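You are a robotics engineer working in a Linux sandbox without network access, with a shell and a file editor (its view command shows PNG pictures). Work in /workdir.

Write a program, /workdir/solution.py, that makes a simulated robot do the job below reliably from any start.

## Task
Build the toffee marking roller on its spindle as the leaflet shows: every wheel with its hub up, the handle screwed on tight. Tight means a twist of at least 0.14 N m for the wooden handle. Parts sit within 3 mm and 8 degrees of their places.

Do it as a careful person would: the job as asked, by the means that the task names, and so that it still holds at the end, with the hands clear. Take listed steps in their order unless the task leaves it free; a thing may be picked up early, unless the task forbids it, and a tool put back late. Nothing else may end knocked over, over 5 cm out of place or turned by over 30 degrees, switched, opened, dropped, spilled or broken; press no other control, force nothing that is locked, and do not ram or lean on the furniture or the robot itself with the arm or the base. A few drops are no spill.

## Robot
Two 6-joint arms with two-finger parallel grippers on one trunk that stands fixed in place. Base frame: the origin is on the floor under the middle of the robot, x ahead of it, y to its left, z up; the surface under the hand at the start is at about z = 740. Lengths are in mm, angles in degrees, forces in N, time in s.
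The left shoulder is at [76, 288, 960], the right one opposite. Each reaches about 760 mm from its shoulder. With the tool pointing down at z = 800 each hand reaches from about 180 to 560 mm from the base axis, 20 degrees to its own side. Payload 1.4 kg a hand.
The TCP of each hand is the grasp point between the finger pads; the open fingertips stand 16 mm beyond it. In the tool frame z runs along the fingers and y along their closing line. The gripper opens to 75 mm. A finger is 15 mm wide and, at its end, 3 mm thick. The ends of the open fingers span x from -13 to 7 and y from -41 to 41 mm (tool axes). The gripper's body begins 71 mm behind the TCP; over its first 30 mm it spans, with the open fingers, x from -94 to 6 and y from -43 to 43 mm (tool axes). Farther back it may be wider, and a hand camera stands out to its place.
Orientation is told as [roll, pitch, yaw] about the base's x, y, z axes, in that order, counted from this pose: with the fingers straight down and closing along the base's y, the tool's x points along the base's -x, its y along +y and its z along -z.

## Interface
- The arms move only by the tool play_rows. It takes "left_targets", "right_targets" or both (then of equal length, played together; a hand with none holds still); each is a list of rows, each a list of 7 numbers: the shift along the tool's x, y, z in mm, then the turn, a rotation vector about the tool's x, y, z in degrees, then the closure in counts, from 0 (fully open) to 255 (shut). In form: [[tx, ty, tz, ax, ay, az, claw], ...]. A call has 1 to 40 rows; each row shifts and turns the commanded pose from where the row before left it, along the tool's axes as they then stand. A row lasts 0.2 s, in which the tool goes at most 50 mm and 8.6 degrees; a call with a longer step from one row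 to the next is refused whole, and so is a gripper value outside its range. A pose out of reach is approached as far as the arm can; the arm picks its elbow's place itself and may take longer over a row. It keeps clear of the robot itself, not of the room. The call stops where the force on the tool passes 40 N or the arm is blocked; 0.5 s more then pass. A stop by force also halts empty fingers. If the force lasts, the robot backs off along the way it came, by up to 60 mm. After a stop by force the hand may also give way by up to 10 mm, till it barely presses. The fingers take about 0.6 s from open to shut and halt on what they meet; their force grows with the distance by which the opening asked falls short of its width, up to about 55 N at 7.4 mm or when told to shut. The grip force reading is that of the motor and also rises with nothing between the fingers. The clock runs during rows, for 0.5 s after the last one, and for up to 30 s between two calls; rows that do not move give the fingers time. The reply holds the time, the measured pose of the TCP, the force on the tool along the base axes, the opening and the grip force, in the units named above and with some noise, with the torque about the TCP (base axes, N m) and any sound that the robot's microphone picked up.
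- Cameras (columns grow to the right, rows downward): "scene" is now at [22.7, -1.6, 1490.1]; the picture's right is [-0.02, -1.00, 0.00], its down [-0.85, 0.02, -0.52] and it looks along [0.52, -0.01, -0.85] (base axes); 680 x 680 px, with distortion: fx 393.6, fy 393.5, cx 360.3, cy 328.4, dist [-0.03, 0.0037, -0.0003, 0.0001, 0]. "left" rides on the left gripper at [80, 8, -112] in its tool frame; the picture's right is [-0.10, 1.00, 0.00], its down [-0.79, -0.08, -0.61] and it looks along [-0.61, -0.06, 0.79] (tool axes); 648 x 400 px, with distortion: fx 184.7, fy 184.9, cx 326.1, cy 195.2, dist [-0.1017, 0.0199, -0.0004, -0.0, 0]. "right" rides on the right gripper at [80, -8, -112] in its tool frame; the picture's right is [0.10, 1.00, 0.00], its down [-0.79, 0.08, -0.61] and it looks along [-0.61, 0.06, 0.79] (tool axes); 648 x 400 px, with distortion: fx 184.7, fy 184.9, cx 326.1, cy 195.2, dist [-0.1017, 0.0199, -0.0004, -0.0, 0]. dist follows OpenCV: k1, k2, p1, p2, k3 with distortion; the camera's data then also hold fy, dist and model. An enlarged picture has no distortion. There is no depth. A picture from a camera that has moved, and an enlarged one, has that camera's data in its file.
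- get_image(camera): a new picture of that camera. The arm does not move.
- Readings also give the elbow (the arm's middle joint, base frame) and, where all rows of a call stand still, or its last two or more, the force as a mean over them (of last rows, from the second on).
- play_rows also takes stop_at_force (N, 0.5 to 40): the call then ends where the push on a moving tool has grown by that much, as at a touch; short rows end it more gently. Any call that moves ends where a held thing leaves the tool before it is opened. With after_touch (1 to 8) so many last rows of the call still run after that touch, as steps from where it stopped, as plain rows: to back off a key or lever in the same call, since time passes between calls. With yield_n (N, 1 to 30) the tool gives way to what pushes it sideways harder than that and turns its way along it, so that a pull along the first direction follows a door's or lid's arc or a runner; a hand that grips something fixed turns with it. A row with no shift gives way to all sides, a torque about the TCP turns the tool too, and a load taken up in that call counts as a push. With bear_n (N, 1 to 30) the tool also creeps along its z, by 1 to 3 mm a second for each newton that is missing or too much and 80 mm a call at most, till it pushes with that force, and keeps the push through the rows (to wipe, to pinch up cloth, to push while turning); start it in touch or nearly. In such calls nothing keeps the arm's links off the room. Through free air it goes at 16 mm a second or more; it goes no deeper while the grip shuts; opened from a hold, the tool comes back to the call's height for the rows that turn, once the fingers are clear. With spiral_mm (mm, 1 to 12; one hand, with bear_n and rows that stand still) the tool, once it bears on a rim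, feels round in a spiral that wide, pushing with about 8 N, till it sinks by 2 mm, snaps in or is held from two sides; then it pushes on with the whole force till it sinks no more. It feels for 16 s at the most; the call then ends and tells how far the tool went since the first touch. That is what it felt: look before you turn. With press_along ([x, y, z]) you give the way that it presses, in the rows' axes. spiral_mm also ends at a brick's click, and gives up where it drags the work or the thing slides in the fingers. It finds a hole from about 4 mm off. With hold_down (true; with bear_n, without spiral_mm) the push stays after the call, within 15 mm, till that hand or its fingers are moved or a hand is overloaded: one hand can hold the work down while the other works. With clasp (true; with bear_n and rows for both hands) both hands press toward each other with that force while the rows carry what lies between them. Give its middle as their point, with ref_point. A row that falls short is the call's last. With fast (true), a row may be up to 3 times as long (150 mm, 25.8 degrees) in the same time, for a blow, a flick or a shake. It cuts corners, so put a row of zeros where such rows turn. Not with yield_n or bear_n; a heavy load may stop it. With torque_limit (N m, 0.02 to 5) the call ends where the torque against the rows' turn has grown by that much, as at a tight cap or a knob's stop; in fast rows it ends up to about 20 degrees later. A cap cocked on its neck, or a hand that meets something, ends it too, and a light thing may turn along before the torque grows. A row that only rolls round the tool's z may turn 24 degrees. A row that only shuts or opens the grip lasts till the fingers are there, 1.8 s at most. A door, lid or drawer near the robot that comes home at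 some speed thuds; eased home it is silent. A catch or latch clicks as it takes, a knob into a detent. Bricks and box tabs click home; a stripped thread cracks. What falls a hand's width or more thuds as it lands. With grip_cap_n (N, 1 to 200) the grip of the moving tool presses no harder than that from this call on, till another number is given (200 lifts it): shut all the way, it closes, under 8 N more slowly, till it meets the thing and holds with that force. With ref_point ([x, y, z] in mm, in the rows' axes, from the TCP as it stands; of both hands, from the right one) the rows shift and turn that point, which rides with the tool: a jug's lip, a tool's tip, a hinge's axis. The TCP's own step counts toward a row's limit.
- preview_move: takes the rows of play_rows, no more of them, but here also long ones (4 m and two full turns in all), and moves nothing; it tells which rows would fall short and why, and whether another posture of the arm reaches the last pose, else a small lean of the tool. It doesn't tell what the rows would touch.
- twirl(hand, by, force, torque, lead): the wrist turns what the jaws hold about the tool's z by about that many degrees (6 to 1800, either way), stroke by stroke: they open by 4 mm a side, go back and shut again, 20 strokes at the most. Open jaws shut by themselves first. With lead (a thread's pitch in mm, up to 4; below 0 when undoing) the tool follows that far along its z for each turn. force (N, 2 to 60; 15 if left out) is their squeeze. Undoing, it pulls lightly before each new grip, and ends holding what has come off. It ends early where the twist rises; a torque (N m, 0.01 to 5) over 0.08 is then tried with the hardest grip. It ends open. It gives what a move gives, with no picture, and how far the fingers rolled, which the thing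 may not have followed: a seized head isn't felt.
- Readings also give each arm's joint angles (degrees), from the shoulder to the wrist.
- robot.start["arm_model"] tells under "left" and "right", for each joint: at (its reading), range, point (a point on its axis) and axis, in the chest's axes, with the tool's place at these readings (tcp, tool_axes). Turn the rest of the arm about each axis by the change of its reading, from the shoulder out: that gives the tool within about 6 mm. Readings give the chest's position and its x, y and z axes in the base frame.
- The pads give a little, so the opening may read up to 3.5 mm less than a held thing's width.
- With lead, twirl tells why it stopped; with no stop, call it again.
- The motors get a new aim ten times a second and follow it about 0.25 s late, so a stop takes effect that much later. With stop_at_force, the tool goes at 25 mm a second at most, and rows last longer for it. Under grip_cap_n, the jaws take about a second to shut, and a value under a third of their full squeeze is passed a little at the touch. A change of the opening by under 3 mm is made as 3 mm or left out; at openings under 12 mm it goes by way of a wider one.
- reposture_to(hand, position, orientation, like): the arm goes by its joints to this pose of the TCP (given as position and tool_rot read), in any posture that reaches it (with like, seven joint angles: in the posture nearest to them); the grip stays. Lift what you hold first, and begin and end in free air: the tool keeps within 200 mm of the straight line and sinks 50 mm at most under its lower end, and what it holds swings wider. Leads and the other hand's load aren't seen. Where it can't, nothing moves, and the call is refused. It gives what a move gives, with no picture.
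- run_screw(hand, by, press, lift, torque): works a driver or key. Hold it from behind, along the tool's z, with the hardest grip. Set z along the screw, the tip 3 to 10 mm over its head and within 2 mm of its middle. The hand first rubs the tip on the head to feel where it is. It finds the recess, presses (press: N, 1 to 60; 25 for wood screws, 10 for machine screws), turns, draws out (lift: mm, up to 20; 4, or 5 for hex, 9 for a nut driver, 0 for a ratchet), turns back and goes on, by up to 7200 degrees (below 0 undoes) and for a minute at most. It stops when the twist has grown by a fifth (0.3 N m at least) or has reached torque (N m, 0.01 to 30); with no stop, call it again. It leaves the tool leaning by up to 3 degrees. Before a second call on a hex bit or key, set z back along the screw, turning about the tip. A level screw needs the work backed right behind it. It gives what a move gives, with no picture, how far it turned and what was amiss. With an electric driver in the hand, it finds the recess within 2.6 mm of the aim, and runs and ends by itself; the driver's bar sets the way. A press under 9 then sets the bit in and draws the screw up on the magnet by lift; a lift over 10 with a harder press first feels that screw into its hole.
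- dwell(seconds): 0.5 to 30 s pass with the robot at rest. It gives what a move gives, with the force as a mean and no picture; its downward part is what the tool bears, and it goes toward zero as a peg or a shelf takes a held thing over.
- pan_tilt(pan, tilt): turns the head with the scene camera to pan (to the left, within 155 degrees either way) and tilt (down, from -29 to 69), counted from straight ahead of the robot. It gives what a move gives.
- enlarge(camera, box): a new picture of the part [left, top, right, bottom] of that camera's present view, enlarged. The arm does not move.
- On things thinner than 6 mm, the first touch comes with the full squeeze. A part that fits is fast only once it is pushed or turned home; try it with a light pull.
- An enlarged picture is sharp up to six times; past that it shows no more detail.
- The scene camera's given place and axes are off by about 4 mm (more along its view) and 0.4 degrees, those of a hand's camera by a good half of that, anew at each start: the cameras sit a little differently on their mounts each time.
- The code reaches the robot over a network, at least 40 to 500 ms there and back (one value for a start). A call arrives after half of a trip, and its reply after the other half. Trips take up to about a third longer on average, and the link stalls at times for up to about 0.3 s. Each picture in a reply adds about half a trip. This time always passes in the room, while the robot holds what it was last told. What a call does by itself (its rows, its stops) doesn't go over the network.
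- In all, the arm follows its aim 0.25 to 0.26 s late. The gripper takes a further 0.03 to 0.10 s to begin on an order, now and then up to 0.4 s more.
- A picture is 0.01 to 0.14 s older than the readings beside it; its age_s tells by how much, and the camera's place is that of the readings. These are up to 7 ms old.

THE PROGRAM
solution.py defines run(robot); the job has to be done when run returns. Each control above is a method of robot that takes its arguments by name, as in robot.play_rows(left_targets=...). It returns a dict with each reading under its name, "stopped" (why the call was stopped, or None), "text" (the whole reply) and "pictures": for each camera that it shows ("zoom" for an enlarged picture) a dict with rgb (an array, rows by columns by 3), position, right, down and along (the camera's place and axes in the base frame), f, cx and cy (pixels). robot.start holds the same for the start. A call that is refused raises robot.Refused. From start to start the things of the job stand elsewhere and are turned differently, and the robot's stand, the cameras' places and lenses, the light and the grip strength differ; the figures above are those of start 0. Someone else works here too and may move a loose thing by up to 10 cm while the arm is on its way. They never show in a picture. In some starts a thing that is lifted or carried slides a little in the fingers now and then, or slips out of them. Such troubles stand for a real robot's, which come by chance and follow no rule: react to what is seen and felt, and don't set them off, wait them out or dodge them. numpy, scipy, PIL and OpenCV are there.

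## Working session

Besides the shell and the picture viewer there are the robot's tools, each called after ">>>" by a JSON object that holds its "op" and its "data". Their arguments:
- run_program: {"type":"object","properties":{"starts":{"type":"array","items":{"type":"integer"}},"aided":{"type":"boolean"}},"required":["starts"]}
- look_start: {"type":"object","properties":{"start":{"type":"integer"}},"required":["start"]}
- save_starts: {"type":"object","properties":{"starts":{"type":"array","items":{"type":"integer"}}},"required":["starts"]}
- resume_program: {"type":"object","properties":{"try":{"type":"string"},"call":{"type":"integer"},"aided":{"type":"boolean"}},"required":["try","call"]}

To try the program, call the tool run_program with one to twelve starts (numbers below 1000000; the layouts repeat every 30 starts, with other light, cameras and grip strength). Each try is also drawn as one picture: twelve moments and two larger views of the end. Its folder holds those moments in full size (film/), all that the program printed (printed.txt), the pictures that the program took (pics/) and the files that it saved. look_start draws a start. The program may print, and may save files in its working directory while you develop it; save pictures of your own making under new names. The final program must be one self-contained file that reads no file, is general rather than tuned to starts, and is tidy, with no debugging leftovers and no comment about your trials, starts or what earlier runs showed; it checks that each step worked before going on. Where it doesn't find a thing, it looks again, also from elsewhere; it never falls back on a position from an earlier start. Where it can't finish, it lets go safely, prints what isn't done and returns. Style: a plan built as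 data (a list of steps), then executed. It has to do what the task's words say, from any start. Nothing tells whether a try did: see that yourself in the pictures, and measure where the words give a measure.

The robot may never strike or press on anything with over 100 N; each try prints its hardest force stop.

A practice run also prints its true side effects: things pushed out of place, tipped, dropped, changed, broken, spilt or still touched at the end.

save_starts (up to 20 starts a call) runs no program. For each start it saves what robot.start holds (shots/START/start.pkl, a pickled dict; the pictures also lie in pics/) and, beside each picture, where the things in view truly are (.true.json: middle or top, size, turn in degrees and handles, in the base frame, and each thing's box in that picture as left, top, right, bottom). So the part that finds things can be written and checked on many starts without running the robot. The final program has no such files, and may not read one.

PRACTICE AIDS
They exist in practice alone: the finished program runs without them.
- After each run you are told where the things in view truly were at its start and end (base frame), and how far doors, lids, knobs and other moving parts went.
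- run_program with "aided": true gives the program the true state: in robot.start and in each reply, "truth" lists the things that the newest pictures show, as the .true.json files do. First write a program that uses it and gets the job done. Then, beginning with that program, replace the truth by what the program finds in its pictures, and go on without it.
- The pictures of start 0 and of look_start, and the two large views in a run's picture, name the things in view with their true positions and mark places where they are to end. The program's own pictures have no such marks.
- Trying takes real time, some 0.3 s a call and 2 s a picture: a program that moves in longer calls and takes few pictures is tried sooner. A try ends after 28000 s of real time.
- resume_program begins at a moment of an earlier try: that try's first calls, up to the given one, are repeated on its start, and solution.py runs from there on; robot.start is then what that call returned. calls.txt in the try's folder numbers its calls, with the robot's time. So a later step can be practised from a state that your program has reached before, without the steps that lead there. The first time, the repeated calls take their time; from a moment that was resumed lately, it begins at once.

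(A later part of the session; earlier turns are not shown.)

```bash
cd /workdir; cat src/i_builder* src/j_main*
```

```text
# ---------------------------------------------------------------------------------------------
# The skills
# ---------------------------------------------------------------------------------------------

NAMES = {"wheel": "marking wheel", "red": "long red spacer", "blue": "short blue spacer",
         "collar": "steel collar", "handle": "wooden handle"}
HEAD_POSES = [(0, 55), (8, 48), (-8, 60)]
CALIBRATION_POSES = [  # of the left tool from the stand, mirrored for the right: x, y, z, azimuth, tilt
    (-110, 230, 160, -15, 0), (-150, 240, 110, -45, 35), (-60, 150, 130, 10, 35), (-20, 250, 110, -70, 30),
    (-130, 120, 170, -10, 45), (0, 200, 150, -25, 20), (-40, 280, 170, -50, 45)]
GENTLE_GRIPS, PIVOT_GRIP, SCREW_GRIP, FULL_GRIP = (4, 10), 8, 18, 200  # N
TIGHT = 0.3  # N m as read: the 0.14 that is asked, with room for the friction of the joints


@dataclass
class Errand:
    """A part that has left the table: how it was taken and held, and how it was brought to the spindle."""
    part: Part
    grasp: Grasp
    hold: Hold
    azimuth: float = None
    aim: np.ndarray = None


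class Builder:
    def __init__(self, robot):
        self.link, self.estimate = Link(robot), Estimate(robot.start)
        self.bench = Bench(self.link, self.estimate)
        self.arms = {hand: Arm(hand, self.link, self.estimate) for hand in SIDE}
        self.spacers, self.errand, self.tried = [], None, []

    # ----- getting about

    def other(self, arm):
        return self.arms["left" if arm.hand == "right" else "right"]

    def apart(self, arm, others=()):
        """The gap of an arm to the other one, as that stands and at further joint angles."""
        other, tool_balls = self.other(arm), arm.tool_balls()
        theirs = np.vstack([arm_balls(other.hand, q, other.tool_balls(), 20) for q in (other.joints, *others)])

        def gap(q):
            ours = arm_balls(arm.hand, q, tool_balls, 20)
            return (cdist(ours[:, :3], theirs[:, :3]) - ours[:, 3:] - theirs[:, 3]).min() - 5

        return gap

    def gap(self, arm, others=()):
        to_room, to_arm = clearance(arm.hand, self.bench.room(), arm.tool_balls()), self.apart(arm, others)
        return lambda q: min(to_room(q), to_arm(q))

    def go(self, arm, pose, then=None):
        """Takes an arm through the room to a pose; an idle other arm makes way if it has to."""
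        goals, other = [inverse(arm.hand, *goal) for goal in (pose, then or pose)], self.other(arm)
        if min(map(margin, goals)) < 2:
            raise Trouble(f"the {arm.hand} arm does not reach there")
        if abs(goals[0] - arm.joints).max() < 2:
            return
        path = min(map(self.apart(arm), goals)) > 18 and find_route(arm.hand, arm.joints, goals[0], self.gap(arm))
        if not path and not other.hold and not self.parked(other) and self.park(other):
            path = find_route(arm.hand, arm.joints, goals[0], self.gap(arm))
        if not path:
            raise Trouble(f"there is no free way for the {arm.hand} arm")
        arm.follow(path, every=3)
        arm.anchor()

    @staticmethod
    def parking_pose(arm):
        return np.array([260, 230 * SIDE[arm.hand], 1230]), tool_axes(0, 65)

    def parked(self, arm):
        return norm(arm.tool[0] - self.parking_pose(arm)[0]) < 50

    def park(self, arm):
        """Takes an arm up and out of the head's view, if need be by a narrow way; tells whether it is there."""
        goal, gap = inverse(arm.hand, *self.parking_pose(arm)), self.gap(arm)
        for wanted in (22, min(8, gap(arm.joints) - 3)):
            if not self.parked(arm) and (path := find_route(arm.hand, arm.joints, goal, gap, wanted)):
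                arm.follow(path, every=3)
        return self.parked(arm)

    def raise_arms(self):
        """Gets both arms up and out of the head's view."""
        for arm in self.arms.values():
            arm.follow(joint_path(arm.joints, inverse(arm.hand, *self.parking_pose(arm))), every=3)

    def clear_hands(self):
        nearer, farther = sorted(self.arms.values(), key=lambda arm: norm(arm.tool[0] - self.bench.tip))
        self.park(farther)
        if not (self.park(nearer) and self.park(farther)):
            raise Trouble("there is no free way back for the arms")

    # ----- looking

    def find_stand_and_leaflet(self):
        for pan, tilt in HEAD_POSES:
            self.link.call("pan_tilt", pan=pan, tilt=tilt)
            if self.bench.find_stand() and (spacers := self.bench.read_leaflet()):
                self.spacers = spacers
                return
        raise Trouble("the stand or the leaflet was not found")

    def survey(self):
        """Looks over the table with the head, and more closely if something is missing."""
        self.clear_hands()
        for side in (1, -1):
            self.bench.scan("scene", self.bench.stand + (40, 205 * side, 0), 270)
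        for x, y in itertools.product((150, -110), (0, 270, -270)):
            if self.bench.missing():
                self.bench.scan("scene", self.bench.stand + (x, y, 0), 165)

    def search(self):
        """Looks behind the stand with the hands' cameras for what the head does not see."""
        for arm, x in itertools.product(self.arms.values(), (130, 270)):
            if self.bench.missing():
                spot = self.bench.stand + (x, 0, 0)
                pose = Chooser(self.bench).vantage(arm.hand, spot, 170, self.gap(arm), lambda azimuth: abs(azimuth) / 3)
                if pose:
                    arm.grip(75)
                    self.go(arm, pose)
                    self.bench.scan(arm.hand, spot, 100, arm.fingers(3))

    def learn_fingers(self, arm):
        """Finds where the hand's camera sits from how it sees the open fingertips."""
        view = self.bench.zoom(arm.hand, [arm.point((6, y, z)) for y in (-62, 62) for z in (30, -10)])
        (tcp, axes), sightings = view.tool, []
        for side in (-1, 1):
            tip, root = finger(side, arm.opening)
            fit = locate(view, Shape([tip]), axes, tcp, 9, [(root, axes, tcp, 1.0)])
            corner = CORNER + (0, side * (arm.opening / 2 + 0.5), 0)
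            if fit.score > 0.4:
                sightings.append(Sighting("tool", corner, view.project(fit.values + axes @ corner), 0.6))
        return len(self.estimate.learn(view, sightings)) == 2

    def learn_spindle(self, arm):
        """Ties the arm to the spindle by a look at the whole stand from beside its tip."""
        bench = self.bench
        pose = Chooser(bench).vantage(arm.hand, bench.tip, 10, self.gap(arm), lambda azimuth: 0)
        if pose:
            self.go(arm, pose)
            view = bench.zoom(arm.hand, corners(bench.stand + 140 * UP, (40, 40, 145)))
            grid = side_grid(view, bench.stand, 12, 12, 1.0)
            score, seen = fit_stand(view, grid, arm.fingers(3) + bench.part_screens())
            return score > 0.4 and len(bench.learn_stand(view, *seen)) == 2
        return False

    def calibrate(self, hand):
        """Learns the errors of an arm and its camera by looking at the parts from several poses."""
        arm, side, fingers_known, good_views = self.arms[hand], SIDE[hand], False, 0
        arm.grip(75)
        for x, y, z, azimuth, tilt in CALIBRATION_POSES:
            pose = self.bench.stand + (x, side * y, z), tool_axes(side * azimuth, tilt)
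            if good_views < 5 and ease(hand, [pose], self.gap(arm), 30) is not None:
                self.go(arm, pose)
                fingers_known = fingers_known or self.learn_fingers(arm)
                good_views += self.bench.take_bearings(self.bench.picture(hand)) >= 2
        spindle_known = self.learn_spindle(arm)
        self.park(arm)
        if not fingers_known or good_views + spindle_known < 2:
            raise Trouble(f"the {hand} arm could not be calibrated")

    def look_at(self, arm, part):
        """Checks with the hand's camera that a part is where it was, and learns from the sight.

        Gives what is left to allow for: the camera knows better than the joints how the hand stands to the part.
        """
        bench = self.bench
        if bench.in_sight(part, arm.hand, arm.tool) < 0.7:
            return np.zeros(3)
        place, size = bench.place(part), max(RADIUS[part.kind], HEIGHT[part.kind] / 2)
        view = bench.zoom(arm.hand, corners(place + part.middle, (size + 8, size + 8, 20)))
        screens = arm.fingers() + bench.part_screens(skip=part) + bench.fixed_screens(2)
        find = refit_part(view, Find(part.kind, place, part.yaw, 0.0), screens)
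        if not looks_right(view, find, screens):
            bench.parts.remove(part)
            raise Trouble(f"the {NAMES[part.kind]} is no longer where it was")
        part.yaw, from_camera = find.yaw, (find.place - view.position) @ view.axes
        bench.learn_part(view, part, find.place)
        from_tool = (view.position + view.axes @ from_camera - view.tool[0]) @ view.tool[1]
        return 0.7 * (arm.point(from_tool) - bench.place(part))

    # ----- taking and setting down

    def untried(self, ways, what):
        """The best of some ways (merit, hand, azimuth, anything), shunning those like the ones already tried."""
        def merit(way):
            return way[0] - 15 * sum((what, way[1]) == old[:2] and abs(wrap(way[2] - old[2])) < 15 for old in self.tried)

        best = max(ways, key=merit)
        self.tried.append((what, *best[1:3]))
        return best

    def grips(self, arm):
        """Whether the fingers stand as far apart as they should around the part that is on its way."""
        return bool(arm.hold) and abs(arm.opening - WIDTH[arm.hold.kind]) < 5.5 + abs(self.errand.grasp.lean) / 5

    def check_grip(self, arm):
        if not self.grips(arm):
            raise Trouble(f"the {NAMES[self.errand.part.kind]} is not in the fingers")

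    def pick(self, part, grasp):
        """Brings the fingers down around a part by sight, shuts them and lifts it."""
        arm, bench, allowance = self.arms[grasp.hand], self.bench, np.zeros(3)

        def pose(height):
            return raised(grasp.pose(bench.place(part) + allowance, part.yaw), height)

        arm.grip(grasp.jaw_gap, grip_cap_n=FULL_GRIP)
        if bench.in_sight(part, arm.hand, pose(HOVER)) < 0.8 and (lookout := Chooser(bench).lookout(part, grasp)):
            self.go(arm, lookout)
            self.look_at(arm, part)
        self.go(arm, pose(HOVER), then=pose(0))
        allowance = self.look_at(arm, part)
        arm.glide(pose(16))
        allowance = self.look_at(arm, part)
        arm.settle(pose(4), grasp.pinch, (2, 2, 2.5), 1.2)
        for height_tolerance in (2.6, 3.5, 5):
            arm.settle(pose(0), grasp.pinch, (1.5, 1.5, 1.6), 1.2)
            allowance = self.look_at(arm, part)
            if all(abs(arm.point(grasp.pinch) - pose(0)[0] - pose(0)[1] @ grasp.pinch) < (2.6, 2.6, height_tolerance)):
                break
        else:
            raise Trouble(f"the fingers did not get around the {NAMES[part.kind]}")
        for force in GENTLE_GRIPS if abs(grasp.lean) > 5 else [FULL_GRIP]:
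            arm.grip(0, grip_cap_n=force)
        arm.hold = hold_at(part.kind, resting_pose(part.kind, bench.place(part) + allowance, part.yaw), arm.tool).centred()
        self.errand = Errand(part, grasp, arm.hold)
        bench.parts.remove(part)
        self.check_grip(arm)
        arm.glide(raised(arm.tool, HOVER))
        self.check_grip(arm)

    def take(self, ways):
        """Picks a part by the best of some ways (part, grasp); gives the arm that holds it."""
        *_, part, grasp = self.untried([(grasp.merit, grasp.hand, grasp.azimuth, part, grasp) for part, grasp in ways],
                                       "grasp")
        self.pick(part, grasp)
        return self.arms[grasp.hand]

    def set_down(self, arm, to_mount):
        """Puts the held part on a free spot of the table."""
        part = self.errand.part
        way = Chooser(self.bench).setting_down(part, self.errand.grasp, to_mount)
        if way is None:
            raise Trouble(f"there is no free spot for the {NAMES[part.kind]}")
        spot, yaw, there = way
        pose = there.pose(spot, yaw)
        self.go(arm, raised(pose, HOVER), then=pose)
        arm.glide(raised(pose, 10))
        arm.settle(raised(pose, 1.5), there.pinch, (4, 4, 1.6), 1.5, 8)
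        self.let_go(arm, 50)
        self.errand = None
        arm.glide(raised(arm.tool, HOVER))
        self.survey()

    @staticmethod
    def let_go(arm, opening):
        arm.hold = None
        arm.grip(opening, grip_cap_n=FULL_GRIP)

    def free_stand(self):
        """Moves parts out from close behind the stand while the bare spindle leaves more room."""
        bench = self.bench
        if self.errand and (arm := self.arms[self.errand.grasp.hand]).hold:
            self.set_down(arm, to_mount=True)
        elif self.errand:
            self.errand = None
            self.survey()
        while len(self.tried) < 3:
            chooser = Chooser(bench)
            tucked = [part for part in bench.parts if 0 < (bench.place(part) - bench.stand)[0]
                      and norm(bench.place(part) - bench.stand) < 105
                      and not chooser.direct(part, bench.place(part), part.yaw)]
            if not (ways := chooser.any_grasps(tucked)):
                break
            self.set_down(self.take(ways), to_mount=True)
        self.tried = []

    def fetch(self, kind):
        """Takes a part so that it can be mounted, moving it to a better place first if need be; gives the arm."""
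        bench = self.bench
        for _ in range(3):
            if not any(part.kind == kind for part in bench.parts):
                self.survey()
                self.search()
            chooser, parts = Chooser(bench), [part for part in bench.parts if part.kind == kind]
            if not parts:
                raise Trouble(f"no {NAMES[kind]} was found")
            if ways := [(part, grasp) for part in parts for grasp in chooser.direct(part, bench.place(part), part.yaw)]:
                return self.take(ways)
            if not (ways := chooser.any_grasps(parts)):
                raise Trouble(f"no hand gets at the {NAMES[kind]}")
            self.set_down(self.take(ways), to_mount=True)
        raise Trouble(f"the {NAMES[kind]} could not be brought within reach")

    # ----- mounting

    def post_watcher(self, arm, azimuth):
        """Brings the other hand's camera to look at the tip from across; gives the hands that can look."""
        watcher, tip, chooser = self.other(arm), self.bench.tip, Chooser(self.bench)
        poses = lowering(arm.hold.upright(tip, azimuth), chooser.depth)
        later = [q for pose in (*poses, backed_off(poses[-1])) if (q := inverse(arm.hand, *pose)) is not None]
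        watcher.grip(75)
        pose = chooser.vantage(watcher.hand, tip, 45, self.gap(watcher, later),
                               lambda its: 40 * abs(cos_sin(its - azimuth)[1]))
        if pose is None:
            self.park(watcher)
            return [arm.hand]
        self.go(watcher, pose)
        return [arm.hand, watcher.hand]

    def sight_mismatch(self, camera, arm):
        """From one camera: its level axis, the held part's fit, and the rod's shift and score."""
        bench, kind = self.bench, arm.hold.kind
        axes, foot = arm.hold.part_pose(arm.tool)
        reach = RADIUS[kind] + 6
        view = bench.zoom(camera, [*corners(foot + HEIGHT[kind] / 2 * UP, (reach, reach, HEIGHT[kind] / 2 + 6)),
                                   bench.tip - 45 * UP])
        fingers = arm.fingers(1.0 if camera == arm.hand else 2.5) + self.other(arm).fingers(3)
        held = fit_from_side(view, SHAPES[kind], axes, foot, 7 if camera == arm.hand else 12, 9, fingers)
        foot = foot + side_axes(view, foot)[:, :2] @ held.values[:2]
        screens, frame = fingers + SHAPES[kind].screens(axes, foot, 2), side_axes(view, bench.tip)
        shift, doubt = np.zeros(2), 6.0
        if kind == "handle":
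            seat = bench.stand + (bench.seat - HEIGHT["collar"]) * UP
            collar = fit_from_side(view, SHAPES["collar"], EYE, seat, 9, 7, screens)
            shift, doubt = (collar.values[:2], 1.5) if collar.score > 0.4 else (shift, doubt)
        rest, score = find_rod(view, bench.tip + frame[:, :2] @ shift, doubt, screens + bench.stack_screens(2))
        return frame[:, 0], held, shift[0] + rest, score

    def find_aim(self, arm, cameras):
        """The point to which the held part's foot has to go to meet the rod; corrects the hold by the way."""
        hold, tool = arm.hold, arm.tool
        axes, foot = hold.part_pose(tool)
        rows, shifts, leans, sunk = [], [], [], 0.0
        for camera in cameras:
            across, held, rod_shift, rod_score = self.sight_mismatch(camera, arm)
            if held.score > 0.3 and rod_score > 0.5:
                rows.append(across)
                shifts.append(rod_shift - held.values[0])
                leans.append(held.values[2])
                sunk += held.values[1] * (camera == arm.hand)
        if not rows:
            raise Trouble(f"the {NAMES[hold.kind]} and the rod were not seen together")
        rows = np.array(rows)
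        shift, lean = (np.linalg.solve(rows.T @ rows + doubt * EYE, rows.T @ seen)
                       for seen, doubt in ((shifts, 0.005), (leans, 0.3)))
        arm.hold = hold_at(hold.kind, (turn(np.cross(UP, lean)) @ axes, foot + sunk * UP), tool)
        return self.bench.tip + shift

    def engage(self, arm):
        """Brings the held part onto the spindle's tip."""
        errand, kind, tip = self.errand, arm.hold.kind, self.bench.tip
        ways = [(merit, arm.hand, azimuth) for merit, azimuth in Chooser(self.bench).mountings(arm.hand, arm.hold)]
        if not ways:
            self.set_down(arm, to_mount=True)
            raise Trouble(f"the {NAMES[kind]} cannot be mounted as it was held")
        azimuth = self.untried(ways, "mounting")[2]
        errand.azimuth, errand.aim = azimuth, tip
        self.go(arm, arm.hold.upright(tip + OVER_TIP * UP, azimuth))
        cameras = self.post_watcher(arm, azimuth)
        self.check_grip(arm)
        aim = self.find_aim(arm, cameras)
        arm.glide(arm.hold.upright(aim + 10 * UP, azimuth))
        allowance = np.zeros(3)  # for how the arm gives when its strain is taken off
        for tolerance in (1.1, 1.2, 1.3, 1.4, 1.5):
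            arm.settle(arm.hold.upright(aim + allowance + 6 * UP, azimuth), arm.hold.foot, (0.7, 0.7, 2))
            allowance = (0.6 * (aim + allowance - arm.point(arm.hold.foot)) * (1, 1, 0)).clip(-1, 1)
            aim = self.find_aim(arm, cameras)
            if norm((arm.point(arm.hold.foot) - aim)[:2]) < tolerance:
                break
        else:
            raise Trouble(f"the {NAMES[kind]} did not line up with the rod")
        errand.hold, errand.aim = arm.hold, aim
        arm.settle(arm.hold.upright(aim - 5 * UP, azimuth), arm.hold.foot, (1, 1, 3), tries=4)
        self.check_grip(arm)

    def seen_on_spindle(self, arm, kind, slack=0):
        """Whether a hand's camera shows a part on the next seat of the spindle, or up to slack above it."""
        bench = self.bench
        foot, reach = bench.stand + (bench.seat + slack / 2) * UP, RADIUS[kind] + 8
        view = bench.zoom(arm.hand, corners(foot + HEIGHT[kind] / 2 * UP, (reach, reach, HEIGHT[kind] / 2 + 12)))
        screens = arm.fingers(2) + Shape([ROD]).screens(EYE, bench.stand)
        fit = fit_from_side(view, SHAPES[kind], EYE, foot, 7, 10 + slack / 2, screens)
        return fit.score > 0.3 and abs(fit.values[1]) < 5 + slack / 2

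    def landed(self, arm, kind):
        """Whether a part that left the fingers is on the spindle; if it is not, it has to be on the table."""
        seat = self.bench.stand + self.bench.seat * UP
        for looker in (arm, self.other(arm)) if self.errand.aim is not None else ():
            if pose := Chooser(self.bench).vantage(looker.hand, seat, 50, self.gap(looker), lambda azimuth: 0):
                looker.grip(75)
                self.go(looker, pose)
                if self.seen_on_spindle(looker, kind, slack=12 * (kind == "handle")):
                    return True
        self.survey()
        self.search()
        if kind in self.bench.missing():
            raise Trouble(f"the {NAMES[kind]} is lost")
        return False

    def slide_on(self, arm):
        """Takes the part down the rod and lets it go just above its seat."""
        errand, kind = self.errand, arm.hold.kind
        first, *rest = lowering(arm.hold.upright(errand.aim, errand.azimuth), Chooser(self.bench).depth)
        arm.glide(first)
        if arm.tool[0][2] > first[0][2] + 10:
            raise Trouble(f"the {NAMES[kind]} did not go down the rod")
        arm.hold = None
        if rest:
            arm.grip(0, grip_cap_n=PIVOT_GRIP)
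            arm.glide(*rest)
        self.let_go(arm, 50)
        arm.glide(backed_off(arm.tool))
        if not self.seen_on_spindle(arm, kind):
            raise Trouble(f"the {NAMES[kind]} is not seen on its seat")

    @staticmethod
    def feel_in(arm, pose, level):
        """Circles about a pose until the held handle has sunk over the rod's tip, to below a level."""
        for radius in (1.5, 2.5, 3.5, None):
            if arm.point(arm.hold.foot)[2] < level:
                return
            if radius:
                arm.glide(*[(pose[0] + shift, pose[1]) for shift in circle(radius, 0, 8)], pose)
        raise Trouble("the handle did not go onto the rod")

    def screw_on(self, arm):
        """Screws the handle on stroke by stroke, with a grip so light that it cams open when it is tight."""
        hold, aim = self.errand.hold, self.errand.aim
        start = hold.upright(aim - 12 * UP, self.errand.azimuth)
        self.park(self.other(arm))
        if not arm.hold:
            arm.grip(55)
            self.go(arm, backed_off(start))
        arm.glide(start)
        if arm.hold:
            self.feel_in(arm, start, aim[2] - 4)
        arm.hold, start = None, raised(start, arm.tool[0][2] - start[0][2])
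        for _ in range(32):
            arm.grip(0, grip_cap_n=SCREW_GRIP)
            closed = arm.opening
            if closed < 15:
                raise Trouble("the handle is not in the fingers")
            for angle in np.arange(30, STROKE + 1, 30):
                arm.glide(*[swung(start, aim, back - angle) for back in (20, 10, 0)], every=2)
                closed = min(closed, arm.opening)
                if arm.opening > closed + 1.5 and abs(self.link.reading[arm.hand + "_ft_torque"][2]) > TIGHT:
                    self.let_go(arm, 55)
                    arm.glide(backed_off(arm.tool))
                    if not self.seen_on_spindle(arm, "handle"):
                        raise Trouble("the handle is not seen down on the collar")
                    return
            arm.grip(48)
            arm.glide(*[swung(start, aim, -angle) for angle in np.arange(STROKE - 10, -1, -10)], every=2)
        raise Trouble("the handle did not get tight")

    def mount(self, kind):
        """Puts a part on the spindle, going on from wherever an earlier attempt has left it."""
        arm = self.errand and self.arms[self.errand.grasp.hand]
        if not arm or arm.hold or not self.landed(arm, kind):
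            if not (arm and arm.hold):
                self.errand = None
                arm = self.fetch(kind)
            self.engage(arm)
            if kind != "handle":
                self.slide_on(arm)
        if kind == "handle":
            self.screw_on(arm)
        self.bench.stack.append(kind)
        self.errand, self.tried = None, []

    # ----- after a trouble

    def get_clear(self, arm):
        """Takes a hand that was interrupted into free air; it keeps a part that it still carries."""
        if not self.grips(arm):
            self.let_go(arm, max(arm.opening, 37 if arm.tool[0][2] < TABLE + 60 else 55))
        x, y, z = arm.point(arm.hold.foot if arm.hold else CORNER) - self.bench.tip
        if math.hypot(x, y) < 35 and z < 80:
            arm.glide(raised(arm.tool, max(OVER_TIP - z, 0)) if arm.hold else backed_off(arm.tool))
        elif arm.tool[0][2] < TABLE + 50:
            arm.glide(raised(arm.tool, HOVER))

    def recover(self):
        """Frees the hands and, unless a part is on its way, looks over the table again."""
        if self.bench.leaflet is not None:
            for arm in self.arms.values():
                self.get_clear(arm)
            if not self.errand:
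                self.survey()

    def withdraw(self):
        """Puts down what is held and takes the hands away."""
        if self.bench.leaflet is not None:
            for arm in self.arms.values():
                if arm.hold:
                    self.set_down(arm, to_mount=False)
            self.clear_hands()
# ---------------------------------------------------------------------------------------------
# The plan
# ---------------------------------------------------------------------------------------------

ATTEMPTS = 9


@dataclass
class Step:
    text: str
    skill: object
    arguments: tuple = ()


PREPARATION = [
    Step("raise the arms", Builder.raise_arms),
    Step("find the stand and read the leaflet", Builder.find_stand_and_leaflet),
    Step("find the parts", Builder.survey),
    Step("calibrate the left arm", Builder.calibrate, ("left",)),
    Step("calibrate the right arm", Builder.calibrate, ("right",)),
    Step("look for hidden parts", Builder.search),
    Step("make room behind the stand", Builder.free_stand),
]
WITHDRAWAL = Step("take the hands away", Builder.withdraw)


def assembly(spacers):
    """The leaflet's steps: wheels with its spacers between them, then the collar and the handle."""
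    kinds = ["wheel", *itertools.chain(*[(spacer, "wheel") for spacer in spacers]), "collar"]
    return [*[Step(f"slide on a {NAMES[kind]}", Builder.mount, (kind,)) for kind in kinds],
            Step("screw the handle on tight", Builder.mount, ("handle",))]


def attempt(skill, *arguments):
    """Runs a skill and tells whether it worked."""
    try:
        skill(*arguments)
    except (Trouble, ArithmeticError, ValueError, TypeError, cv2.error) as trouble:
        print("Trouble:", trouble)
        return False
    return True


def execute(builder, steps):
    """Does the steps in order, recovering between attempts; gives those that are not done."""
    for index, step in enumerate(steps):
        for _ in range(ATTEMPTS):
            if attempt(step.skill, builder, *step.arguments):
                break
            attempt(builder.recover)
        else:
            return steps[index:]
    return []


def run(robot):
    builder = Builder(robot)
    undone = execute(builder, PREPARATION)
    if undone:
        undone.append(Step("build the roller", None))
    else:
        undone = execute(builder, assembly(builder.spacers))
    undone += execute(builder, [WITHDRAWAL])
    print("Not done: " + "; ".join(step.text for step in undone) if undone else "The roller is built.")
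```

```bash
cd /workdir; cat src/b_camera* src/c_estimate* src/d_things*
```

```text
# ---------------------------------------------------------------------------------------------
# Pictures and outline fitting
# ---------------------------------------------------------------------------------------------


class View:
    """A picture with its camera; the axes' columns are right, down and along."""

    def __init__(self, camera, picture):
        self.camera, self.rgb = camera, np.asarray(picture["rgb"])
        self.position = np.array(picture["position"], float)
        axes = np.array([picture[key] for key in ("right", "down", "along")], float).T
        self.axes = turn(turn_of(axes))
        self.given = self.position, self.axes
        self.focal = np.array([picture["f"], picture.get("fy", picture["f"])], float)
        self.centre = np.array([picture["cx"], picture["cy"]], float)
        self.radial = np.array(picture.get("dist", (0, 0)), float)[:2]
        self.size = np.array(self.rgb.shape[1::-1])
        self.joints = self.tool = self.tensor = self.noise = None

    def stretch(self, flat):
        square = (flat ** 2).sum(-1, keepdims=True).clip(0, 4)
        return 1 + self.radial[0] * square + self.radial[1] * square ** 2

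    def project(self, points, pose=None):
        position, axes = pose or (self.position, self.axes)
        local = (np.asarray(points, float) - position) @ axes
        flat = local[..., :2] / np.maximum(local[..., 2:], 1.0)
        return flat * self.stretch(flat) * self.focal + self.centre

    def ray(self, pixels):
        flat = bent = (np.asarray(pixels, float) - self.centre) / self.focal
        for _ in range(12):
            flat = bent / self.stretch(flat)
        return np.concatenate([flat, np.ones_like(flat[..., :1])], -1) @ self.axes.T

    def at_height(self, pixels, z):
        ray = self.ray(pixels)
        return self.position + ray * (z - self.position[2]) / np.minimum(ray[..., 2:], -1e-3)

    def inside(self, pixels, border=3):
        return ((pixels > border) & (pixels < self.size - 1 - border)).all(-1)

    def scale(self, point):
        """Pixels per mm at a point."""
        return self.focal[0] / max((point - self.position) @ self.axes[:, 2], 1.0)

    def cover(self, screens):
        """The mask of what the screens hide."""
        mask = np.zeros(self.rgb.shape[:2], np.uint8)
        for solid, axes, origin, grow in screens:
            hull = cv2.convexHull(self.project(solid.points @ axes.T + origin).clip(-9000, 9000).round().astype(np.int32))
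            cv2.fillConvexPoly(mask, hull, 1)
            cv2.polylines(mask, [hull], True, 1, 1 + round(2 * grow * min(self.scale(origin), 10)))
        return mask > 0

    def contrast(self, pixels, normals):
        """Strength of edges across the normals at the pixels (points by trials by 2)."""
        if self.tensor is None:
            smooth = cv2.GaussianBlur(self.rgb.astype(np.float32), (0, 0), 1.0)
            gx, gy = cv2.Sobel(smooth, -1, 1, 0) / 8, cv2.Sobel(smooth, -1, 0, 1) / 8
            self.tensor = np.dstack([(gx * gx).mean(2), (gx * gy).mean(2), (gy * gy).mean(2)])
            self.noise = math.sqrt(np.percentile(self.tensor[..., 0] + self.tensor[..., 2], 30))
        t = cv2.remap(self.tensor, pixels.astype(np.float32), None, cv2.INTER_CUBIC)
        nx, ny = normals[:, :1], normals[:, 1:]
        across = t[..., 0] * nx * nx + 2 * t[..., 1] * nx * ny + t[..., 2] * ny * ny
        return np.sqrt(np.maximum(2.5 * across - 1.5 * (t[..., 0] + t[..., 2]), 0))

    def trust(self, contrast):
        return contrast ** 2 / (contrast ** 2 + max(2.5, 3 * self.noise) ** 2)

    def slide(self, pixels, normals, reach):
        """The shift of an outline that lays it best on edges."""
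        every = max(1, len(pixels) // 90)
        pixels, normals, best = pixels[::every], normals[::every], np.zeros(2)
        for span, step in ((reach, 1.0 if reach < 25 else 2.0), (2, 0.5)):
            line = np.arange(-span, span + step / 2, step)
            shifts = best + np.stack(np.meshgrid(line, line), -1).reshape(-1, 2)
            strength = self.contrast(pixels[:, None] + shifts, normals)
            best = shifts[self.trust(strength).mean(0).argmax()]
        return best

    def snap(self, pixels, normals, reach):
        """Distance along each normal to the edge nearby, and the trust in it."""
        steps = np.arange(-reach, reach + 0.01, 0.5)
        strength = self.contrast(pixels[:, None] + steps[:, None] * normals[:, None], normals)
        middle = strength[:, 1:-1]
        peak = (middle >= strength[:, :-2]) & (middle > strength[:, 2:])
        merit = np.sqrt(middle) * self.trust(middle) * peak / (1 + 2 * (steps[1:-1] / reach) ** 2)
        row, column = np.arange(len(pixels)), merit.argmax(1)
        before, at, after = (strength[row, column + k] for k in range(3))
        offset = steps[column + 1] + 0.25 * (before - after) / np.minimum(before - 2 * at + after, -1e-6)
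        found = peak[row, column]
        return np.where(found, offset, 0), self.trust(at) * found


def circle(radius, z, count=36):
    angles = np.arange(count) * 2 * np.pi / count
    return np.c_[radius * np.cos(angles), radius * np.sin(angles), np.full(count, z)]


class Solid:
    """A convex body."""

    def __init__(self, *point_sets):
        self.points = np.vstack(point_sets).astype(float)
        self.planes = np.unique(ConvexHull(self.points).equations.round(5), axis=0)

    def hides(self, points, eye, grow):
        normals, offsets = self.planes[:, :3], self.planes[:, 3]
        rate = (eye - points) @ normals.T
        crossing = (grow - points @ normals.T - offsets) / np.where(abs(rate) < 1e-9, 1e-9, rate)
        enter = np.where(rate < 0, crossing, 0).max(1).clip(0)
        return enter < np.where(rate >= 0, crossing, 1).min(1).clip(None, 1)


def lathe(*profile):
    return Solid(*[circle(radius, z) for radius, z in profile])


def cuboid(xs, ys, zs):
    return Solid(list(itertools.product(xs, ys, zs)))


@dataclass
class Shape:
    """Convex solids; rims are circles (radius, z, facing up or down, is a hole) on their faces."""
    solids: list
    rims: list = field(default_factory=list)

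    def __post_init__(self):
        self.points = np.vstack([solid.points for solid in self.solids])

    def outline(self, view, axes, origin, screens=()):
        """Points on the edges in sight (own frame), their picture normals, and the share in sight."""
        def pixels(points):
            return view.project(points @ axes.T + origin)

        eye = axes.T @ (view.position - origin)
        starts, ends = [], []
        for solid in self.solids:
            hull = cv2.convexHull(pixels(solid.points).astype(np.float32), returnPoints=False)
            starts.append(solid.points[hull[:, 0]])
            ends.append(np.roll(starts[-1], -1, 0))
        for radius, z, facing, hole in self.rims:
            if (eye[2] - z) * facing > 0.1 * norm(eye):
                ring = circle(radius, z)
                keep = hole | (ring[:, :2] @ eye[:2] > radius ** 2)
                starts.append(ring[keep])
                ends.append(np.roll(ring, -1, 0)[keep])
        starts, ends = np.vstack(starts), np.vstack(ends)
        along = pixels(ends) - pixels(starts)
        length = norm(along, axis=1) + 1e-9
        total = np.r_[0, np.cumsum(length)]
        marks = np.arange(0.5, total[-1], np.clip(total[-1] / 80, 1.5, max(4, total[-1] / 500)))
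        piece = np.searchsorted(total, marks) - 1
        points = starts[piece] + (ends - starts)[piece] * ((marks - total[piece]) / length[piece])[:, None]
        normals = along[piece, ::-1] * (1, -1) / length[piece, None]
        own = ~np.any([solid.hides(points, eye, -0.25) for solid in self.solids], axis=0)
        seen = own & view.inside(pixels(points))
        placed = points @ axes.T + origin
        for solid, its_axes, its_origin, grow in screens:
            seen &= ~solid.hides((placed - its_origin) @ its_axes, (view.position - its_origin) @ its_axes, grow)
        return points[seen], normals[seen], seen.sum() / max(1, own.sum())

    def screens(self, axes, origin, grow=1.0):
        return [(solid, axes, origin, grow) for solid in self.solids]


@dataclass
class Fit:
    """Fitted parameters, the share of the outline on edges and the share of it in sight."""
    values: np.ndarray
    score: float
    seen: float
    spread: np.ndarray


def fit_outline(views, shape, place, sigma, values=None, screens=(), reaches=(5, 3, 2, 2)):
    """Fits place(values) -> (axes, origin) to the edges in the views; sigma is the prior about 0."""
    sigma = np.array(sigma, float)
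    values = np.zeros(len(sigma)) if values is None else np.array(values, float)
    for reach in reaches:
        poses = [place(values + step) for step in np.vstack([0 * sigma, 0.05 * np.eye(len(sigma))])]
        slopes, offsets, trusts, seen = [], [], [], 0
        for view in views:
            points, normals, share = shape.outline(view, *poses[0], screens)
            if len(points) >= 6:
                pixels = np.array([view.project(points @ axes.T + origin) for axes, origin in poses])
                offset, trust = view.snap(pixels[0], normals, reach)
                slopes.append(((pixels[1:] - pixels[0]) * normals).sum(2).T / 0.05)
                offsets.append(offset)
                trusts.append(trust)
                seen = max(seen, share)
        if not slopes:
            return Fit(values, 0.0, 0.0, sigma)
        slope, offset, trust = np.vstack(slopes), np.concatenate(offsets), np.concatenate(trusts)
        step = 0 * sigma
        for _ in range(5):
            weight = trust / (1 + ((offset - slope @ step) / (0.3 * reach)) ** 2) / 1.5 ** 2
            normal = slope.T @ (slope * weight[:, None]) + np.diag(sigma ** -2)
            step = np.linalg.solve(normal, slope.T @ (weight * offset) - values / sigma ** 2)
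        values = values + step
    score = np.mean(trust * np.exp(-0.5 * ((offset - slope @ step) / 1.2) ** 2))
    return Fit(values, score, seen, np.sqrt(np.diag(np.linalg.inv(normal))))


def locate(view, shape, axes, origin, reach, screens=(), depth=0.01):
    """Looks for a shape within reach (mm) of a pose; the fit's values are its origin.

    Depth is how far it may be off along the line of sight.
    """
    sight = (origin - view.position) / norm(origin - view.position)
    frame = np.c_[view.axes[:, :2], sight]
    points, normals, _ = shape.outline(view, axes, origin, screens)
    if len(points) < 6:
        return Fit(origin, 0.0, 0.0, np.full(3, reach))
    scale = view.scale(origin)
    shift = view.slide(view.project(points @ axes.T + origin), normals, reach * scale) / scale
    fit = fit_outline([view], shape, lambda x: (axes, origin + frame @ x), (50, 50, depth), [*shift, 0],
                      screens, (5, 3, 2, 2) if scale > 2.5 else (3, 2, 2))
    fit.values = origin + frame @ fit.values
    return fit


def grid_around(centre, reach_x, reach_y, step):
    """Points on a level grid, rows by columns by 3."""
    xs, ys = (np.arange(-reach, reach + step / 2, step) for reach in (reach_x, reach_y))
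    return np.stack(np.meshgrid(xs, ys, [0.0], indexing="ij"), -1)[:, :, 0] + centre


def sweep(view, shape, axes, grid, screens=()):
    """The share of a shape's outline that lies on edges, with its origin at each point of a grid."""
    points, normals, _ = shape.outline(view, axes, grid.mean((0, 1)), screens)
    every = max(1, len(points) // 50)
    votes = [view.trust(view.contrast(view.project(grid + axes @ point), normal[None]))
             for point, normal in zip(points[::every], normals[::every])]
    return np.mean(votes or [0 * grid[..., 0]], axis=0)


def peak(scores):
    return np.unravel_index(scores.argmax(), scores.shape)
# ---------------------------------------------------------------------------------------------
# Self-calibration: one Kalman filter over the errors of arms and cameras and the places of things
# ---------------------------------------------------------------------------------------------

SAG = np.array([0, 0.03, 0.23, 0.4, 0.3, 0.3])  # degrees per N m that the readings miss
SAG_SPREAD = np.array([0.001, 0.08, 0.12, 0.2, 0.3, 0.3])
BACKLASH = np.array([0.1, 0.06, 0.06, 0.1, 0.15, 0.15])


def pose_of(reading, hand):
    roll, pitch, yaw = reading[hand + "_tool_rot"]
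    return np.array(reading[hand + "_position"], float), rot_z(yaw) @ rot_y(pitch) @ rot_x(roll) @ TOOL_DOWN


@dataclass
class Sighting:
    """A point seen at a pixel: above the named place at a height, or fixed in the tool's axes."""
    name: object
    offset: np.ndarray
    pixel: np.ndarray
    sigma: float


class Estimate:
    def __init__(self, start):
        self.mean, self.cov, self.slots, self.mounts = np.zeros(0), np.zeros((0, 0)), {}, {}
        self.add("scene", np.zeros(6), [0.3] * 3 + [3, 3, 4.5])
        for hand in SIDE:
            tcp, axes = pose_of(start, hand)
            view = View(hand, start["pictures"][hand])
            self.mounts[hand] = (view.position - tcp) @ axes, axes.T @ view.axes
            self.add((hand, "camera"), np.zeros(6), [0.25] * 3 + [2.2, 2.2, 4])
            self.add((hand, "zero"), np.zeros(6), [1.5] * 6)
            self.add((hand, "sag"), SAG, SAG_SPREAD)
            self.add((hand, "play"), np.zeros(6), BACKLASH)

    def add(self, name, mean, sigma):
        """Adds unknowns, or forgets what was known of them."""
        if name not in self.slots:
            self.slots[name] = slice(len(self.mean), len(self.mean) + len(mean))
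            self.mean, self.cov = np.pad(self.mean, (0, len(mean))), np.pad(self.cov, (0, len(mean)))
        slot = self.slots[name]
        self.cov[slot, :] = self.cov[:, slot] = 0
        self.mean[slot], self.cov[slot, slot] = mean, np.diag(np.square(sigma))

    def get(self, name, state=None):
        return (self.mean if state is None else state)[self.slots[name]]

    def place(self, name, height=0.0):
        return np.array([*self.get(name), TABLE + height])

    def joint_error(self, hand, q, state=None):
        return self.get((hand, "zero"), state) + self.get((hand, "sag"), state) * gravity_load(hand, q)

    def tool(self, hand, q):
        """The true tool pose at a reading of the joints."""
        return forward(hand, q + self.joint_error(hand, q))

    def reading_for(self, hand, q):
        """The reading at which the joints truly stand at q."""
        return q - self.joint_error(hand, q - self.joint_error(hand, q))

    def view(self, camera, picture):
        """A picture with its camera's pose corrected."""
        view = View(camera, picture)
        if camera in SIDE:
            offset, mount = self.mounts[camera]
            axes = view.axes @ mount.T
            view.joints = inverse(camera, view.position - axes @ offset, axes)
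            self.add((camera, "play"), np.zeros(6), BACKLASH)
        self.correct(view)
        return view

    def poses(self, view, state=None):
        """The poses of the view's camera and of the tool that carries it."""
        if view.camera == "scene":
            error, (position, axes) = self.get("scene", state), view.given
            return (position + axes @ error[3:], axes @ turn(error[:3])), None
        hand, error = view.camera, self.get((view.camera, "camera"), state)
        q = view.joints + self.joint_error(hand, view.joints, state) + self.get((hand, "play"), state)
        (tcp, axes), (offset, mount) = forward(hand, q), self.mounts[hand]
        return (tcp + axes @ (offset + mount @ error[3:]), axes @ mount @ turn(error[:3])), (tcp, axes)

    def correct(self, view):
        (view.position, view.axes), view.tool = self.poses(view)

    def predict(self, view, sightings, state):
        """Pixels of the sightings' points, and their slopes with respect to the state."""
        def pixels(trial):
            camera, tool = self.poses(view, trial)
            return view.project([tool[0] + tool[1] @ s.offset if s.name == "tool"
                                 else np.array([*self.get(s.name, trial), TABLE]) + s.offset
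                                 for s in sightings], camera).ravel()

        names = {s.name for s in sightings} - {"tool"}
        names |= {name for name in self.slots if view.camera in (name, name[0])}
        expected = pixels(state)
        slopes = np.zeros((len(expected), len(state)))
        for name in names:
            for index in range(len(state))[self.slots[name]]:
                trial = state.copy()
                trial[index] += 1e-3
                slopes[:, index] = (pixels(trial) - expected) / 1e-3
        return expected, slopes

    def learn(self, view, sightings):
        """Takes in sightings, leaving out those that do not agree; gives the ones it kept."""
        while sightings:
            seen = np.concatenate([s.pixel for s in sightings])
            noise = np.repeat([s.sigma ** 2 for s in sightings], 2)
            state = self.mean
            for _ in range(3):
                expected, slopes = self.predict(view, sightings, state)
                surprise = seen - expected + slopes @ (state - self.mean)
                weight = np.linalg.inv(slopes @ self.cov @ slopes.T + np.diag(noise))
                gain = self.cov @ slopes.T @ weight
                state = self.mean + gain @ surprise
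            misfit = ((weight @ surprise) ** 2 / np.diag(weight)).reshape(-1, 2).sum(1)
            if misfit.max() < 20:
                cov = self.cov - gain @ slopes @ self.cov
                self.mean, self.cov = state, (cov + cov.T) / 2
                self.correct(view)
                break
            sightings = [s for s, value in zip(sightings, misfit) if value < misfit.max()]
        return sightings

    def match(self, view, options):
        """The largest agreeing choice of one sighting from each list of options."""
        options = [choices for choices in options if choices]
        if not options:
            return []
        expected, slopes = self.predict(view, [choices[0] for choices in options], self.mean)
        expected, prior = expected.reshape(-1, 2), slopes @ self.cov @ slopes.T
        pairs = [(index, s) for index, choices in enumerate(options) for s in choices]

        def grow(index, sighting):
            mean, cov, chosen, merit = expected.copy(), prior.copy(), {}, 0.0

            def spread(i, s):
                return cov[2 * i:2 * i + 2, 2 * i:2 * i + 2] + s.sigma ** 2 * np.eye(2)

            def misfit(i, s):
                return (s.pixel - mean[i]) @ np.linalg.solve(spread(i, s), s.pixel - mean[i])

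            while misfit(index, sighting) < 20:
                merit += 25 - misfit(index, sighting)
                chosen[index] = sighting
                columns = cov[:, 2 * index:2 * index + 2]
                gain = columns @ np.linalg.inv(spread(index, sighting))
                mean += (gain @ (sighting.pixel - mean[index])).reshape(-1, 2)
                cov -= gain @ columns.T
                rest = [pair for pair in pairs if pair[0] not in chosen]
                if not rest:
                    break
                index, sighting = min(rest, key=lambda pair: misfit(*pair))
            return merit, list(chosen.values())

        return max((grow(*pair) for pair in pairs), key=lambda result: result[0])[1]

# ---------------------------------------------------------------------------------------------
# The things of the job and how they look
# ---------------------------------------------------------------------------------------------

HEIGHT = {"wheel": 14, "red": 26, "blue": 14, "collar": 11, "handle": 82}
RADIUS = {"wheel": 29, "red": 12, "blue": 12, "collar": 16, "handle": 14}
WIDTH = {"wheel": 24, "red": 24, "blue": 24, "collar": 32, "handle": 24}  # where they are gripped
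FLANGE, TIP = 94.0, 270.0  # of the spindle, above the table
PITCH = 1.54  # of its thread, as the near side of it appears
TABLE_TOP = np.array([(-240, -425), (460, 425)])  # its corners, from the spindle


def ring(kind):
    radius, height = RADIUS[kind], HEIGHT[kind]
    return Shape([lathe((radius, 0), (radius, height))],
                 [(radius, height, 1, False), (5.8, height, 1, True), (radius, 0, -1, False), (5.8, 0, -1, True)])


def rounded_square(half, fillet, z):
    corners = circle(fillet, z, 16) @ rot_z(11.25).T
    return corners + np.sign(corners) * (half - fillet, half - fillet, 0)


SHAPES = {
    "wheel": Shape([lathe((28.7, 1), (28.7, 3)), lathe((12, 3), (12, 14))],
                   [(12, 14, 1, False), (5.8, 14, 1, True), (5.8, 0, -1, True)]),
    "red": ring("red"),
    "blue": ring("blue"),
    "collar": ring("collar"),
    "handle": Shape([lathe((11, 0), (11, 18)), Solid(rounded_square(12, 4, 18), rounded_square(12, 4, 82))],
                    [(11, 0, -1, False), (5.2, 0, -1, True)]),
}
ROD = lathe((5, FLANGE), (5, TIP - 1.2), (3.8, TIP))
UPPER_ROD = Shape([lathe((5, -150), (5, -1.2), (3.8, 0))])  # from its tip
STAND = Shape([cuboid((-35, 35), (-35, 35), (0, 58.5)), cuboid((-12, 12), (-57.5, 57.5), (0, 4.5)),
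               cuboid((-11.5, 11.5), (-11.5, 11.5), (58, 88)), lathe((16, 87.5), (16, FLANGE)), ROD],
              [(16, FLANGE, 1, False)])
SHEET = Shape([cuboid((0, 1), (-210, 210), (5, 302))])
PANELS = [((120 - 80 * column, 200 - 80 * column), (185 - 86.5 * row, 271.5 - 86.5 * row))
          for row in range(2) for column in range(5)]
LEAFLET = Shape(SHEET.solids + [cuboid((-1, 0), ys, zs) for ys, zs in PANELS[::2]])
LEAFLET_LEAN = rot_y(29)


def resting_pose(kind, place, yaw):
    """Axes and foot of a part at a place on the table: upright, or lying with its top towards yaw."""
    if yaw is None:
        return EYE, place
    axes = rot_z(yaw) @ rot_y(90)
    return axes, place + UP * min(RADIUS[kind], 12) - axes[:, 2] * HEIGHT[kind] / 2


def colour_masks(rgb):
    """Masks of the coloured materials, balanced on the bright greys of the picture."""
    image = rgb.astype(np.float32) + 1
    grey, top = image.mean(2), image.max(2)
    pale = (grey > np.percentile(grey, 45)) & (image.min(2) > 0.65 * top) & (top < 250)
    white = np.median(image[pale], axis=0) if pale.any() else np.full(3, 180, np.float32)
    hue, saturation, value = cv2.split(cv2.cvtColor(cv2.GaussianBlur(image / white, (0, 0), 0.7), cv2.COLOR_RGB2HSV))
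    vivid = (saturation > 0.33) & (saturation * value > 0.08)
    return {"wheel": vivid & (hue > 35) & (hue < 62), "handle": vivid & (hue > 15) & (hue <= 35),
            "red": vivid & ((hue < 12) | (hue > 335)), "blue": vivid & (hue > 195) & (hue < 240)}


def centre_and_area(pixels):
    moments = cv2.moments(cv2.convexHull(pixels.astype(np.float32)))
    area = max(moments["m00"], 1e-6)
    return np.array([moments["m10"], moments["m01"]]) / area, area


def blobs(mask, least=12):
    """Centre and area of each patch of a mask."""
    mask = cv2.morphologyEx(mask.astype(np.uint8), cv2.MORPH_CLOSE, np.ones((3, 3)))
    contours = cv2.findContours(mask, cv2.RETR_EXTERNAL, cv2.CHAIN_APPROX_NONE)[0]
    return [centre_and_area(np.vstack([contour[:, 0] + step for step in ((.5, 0), (-.5, 0), (0, .5), (0, -.5))]))
            for contour in contours if cv2.contourArea(contour) >= least]


def finger(side, opening):
    """The tip and the root of a finger, in tool axes."""
    def section(z, far, thickness):
        return [(x, side * (opening / 2 + y), z) for x in (6, far) for y in (0.26, thickness)]

    return (Solid(section(15.7, -6, 3.0), section(-8, -25, 7.2)),
            Solid(section(-7, -25, 7.2), section(-50, -62, 32)))


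def finger_screens(tool, opening, grow=1.0):
    return [(solid, tool[1], tool[0], grow) for side in (-1, 1) for solid in finger(side, opening)]
```

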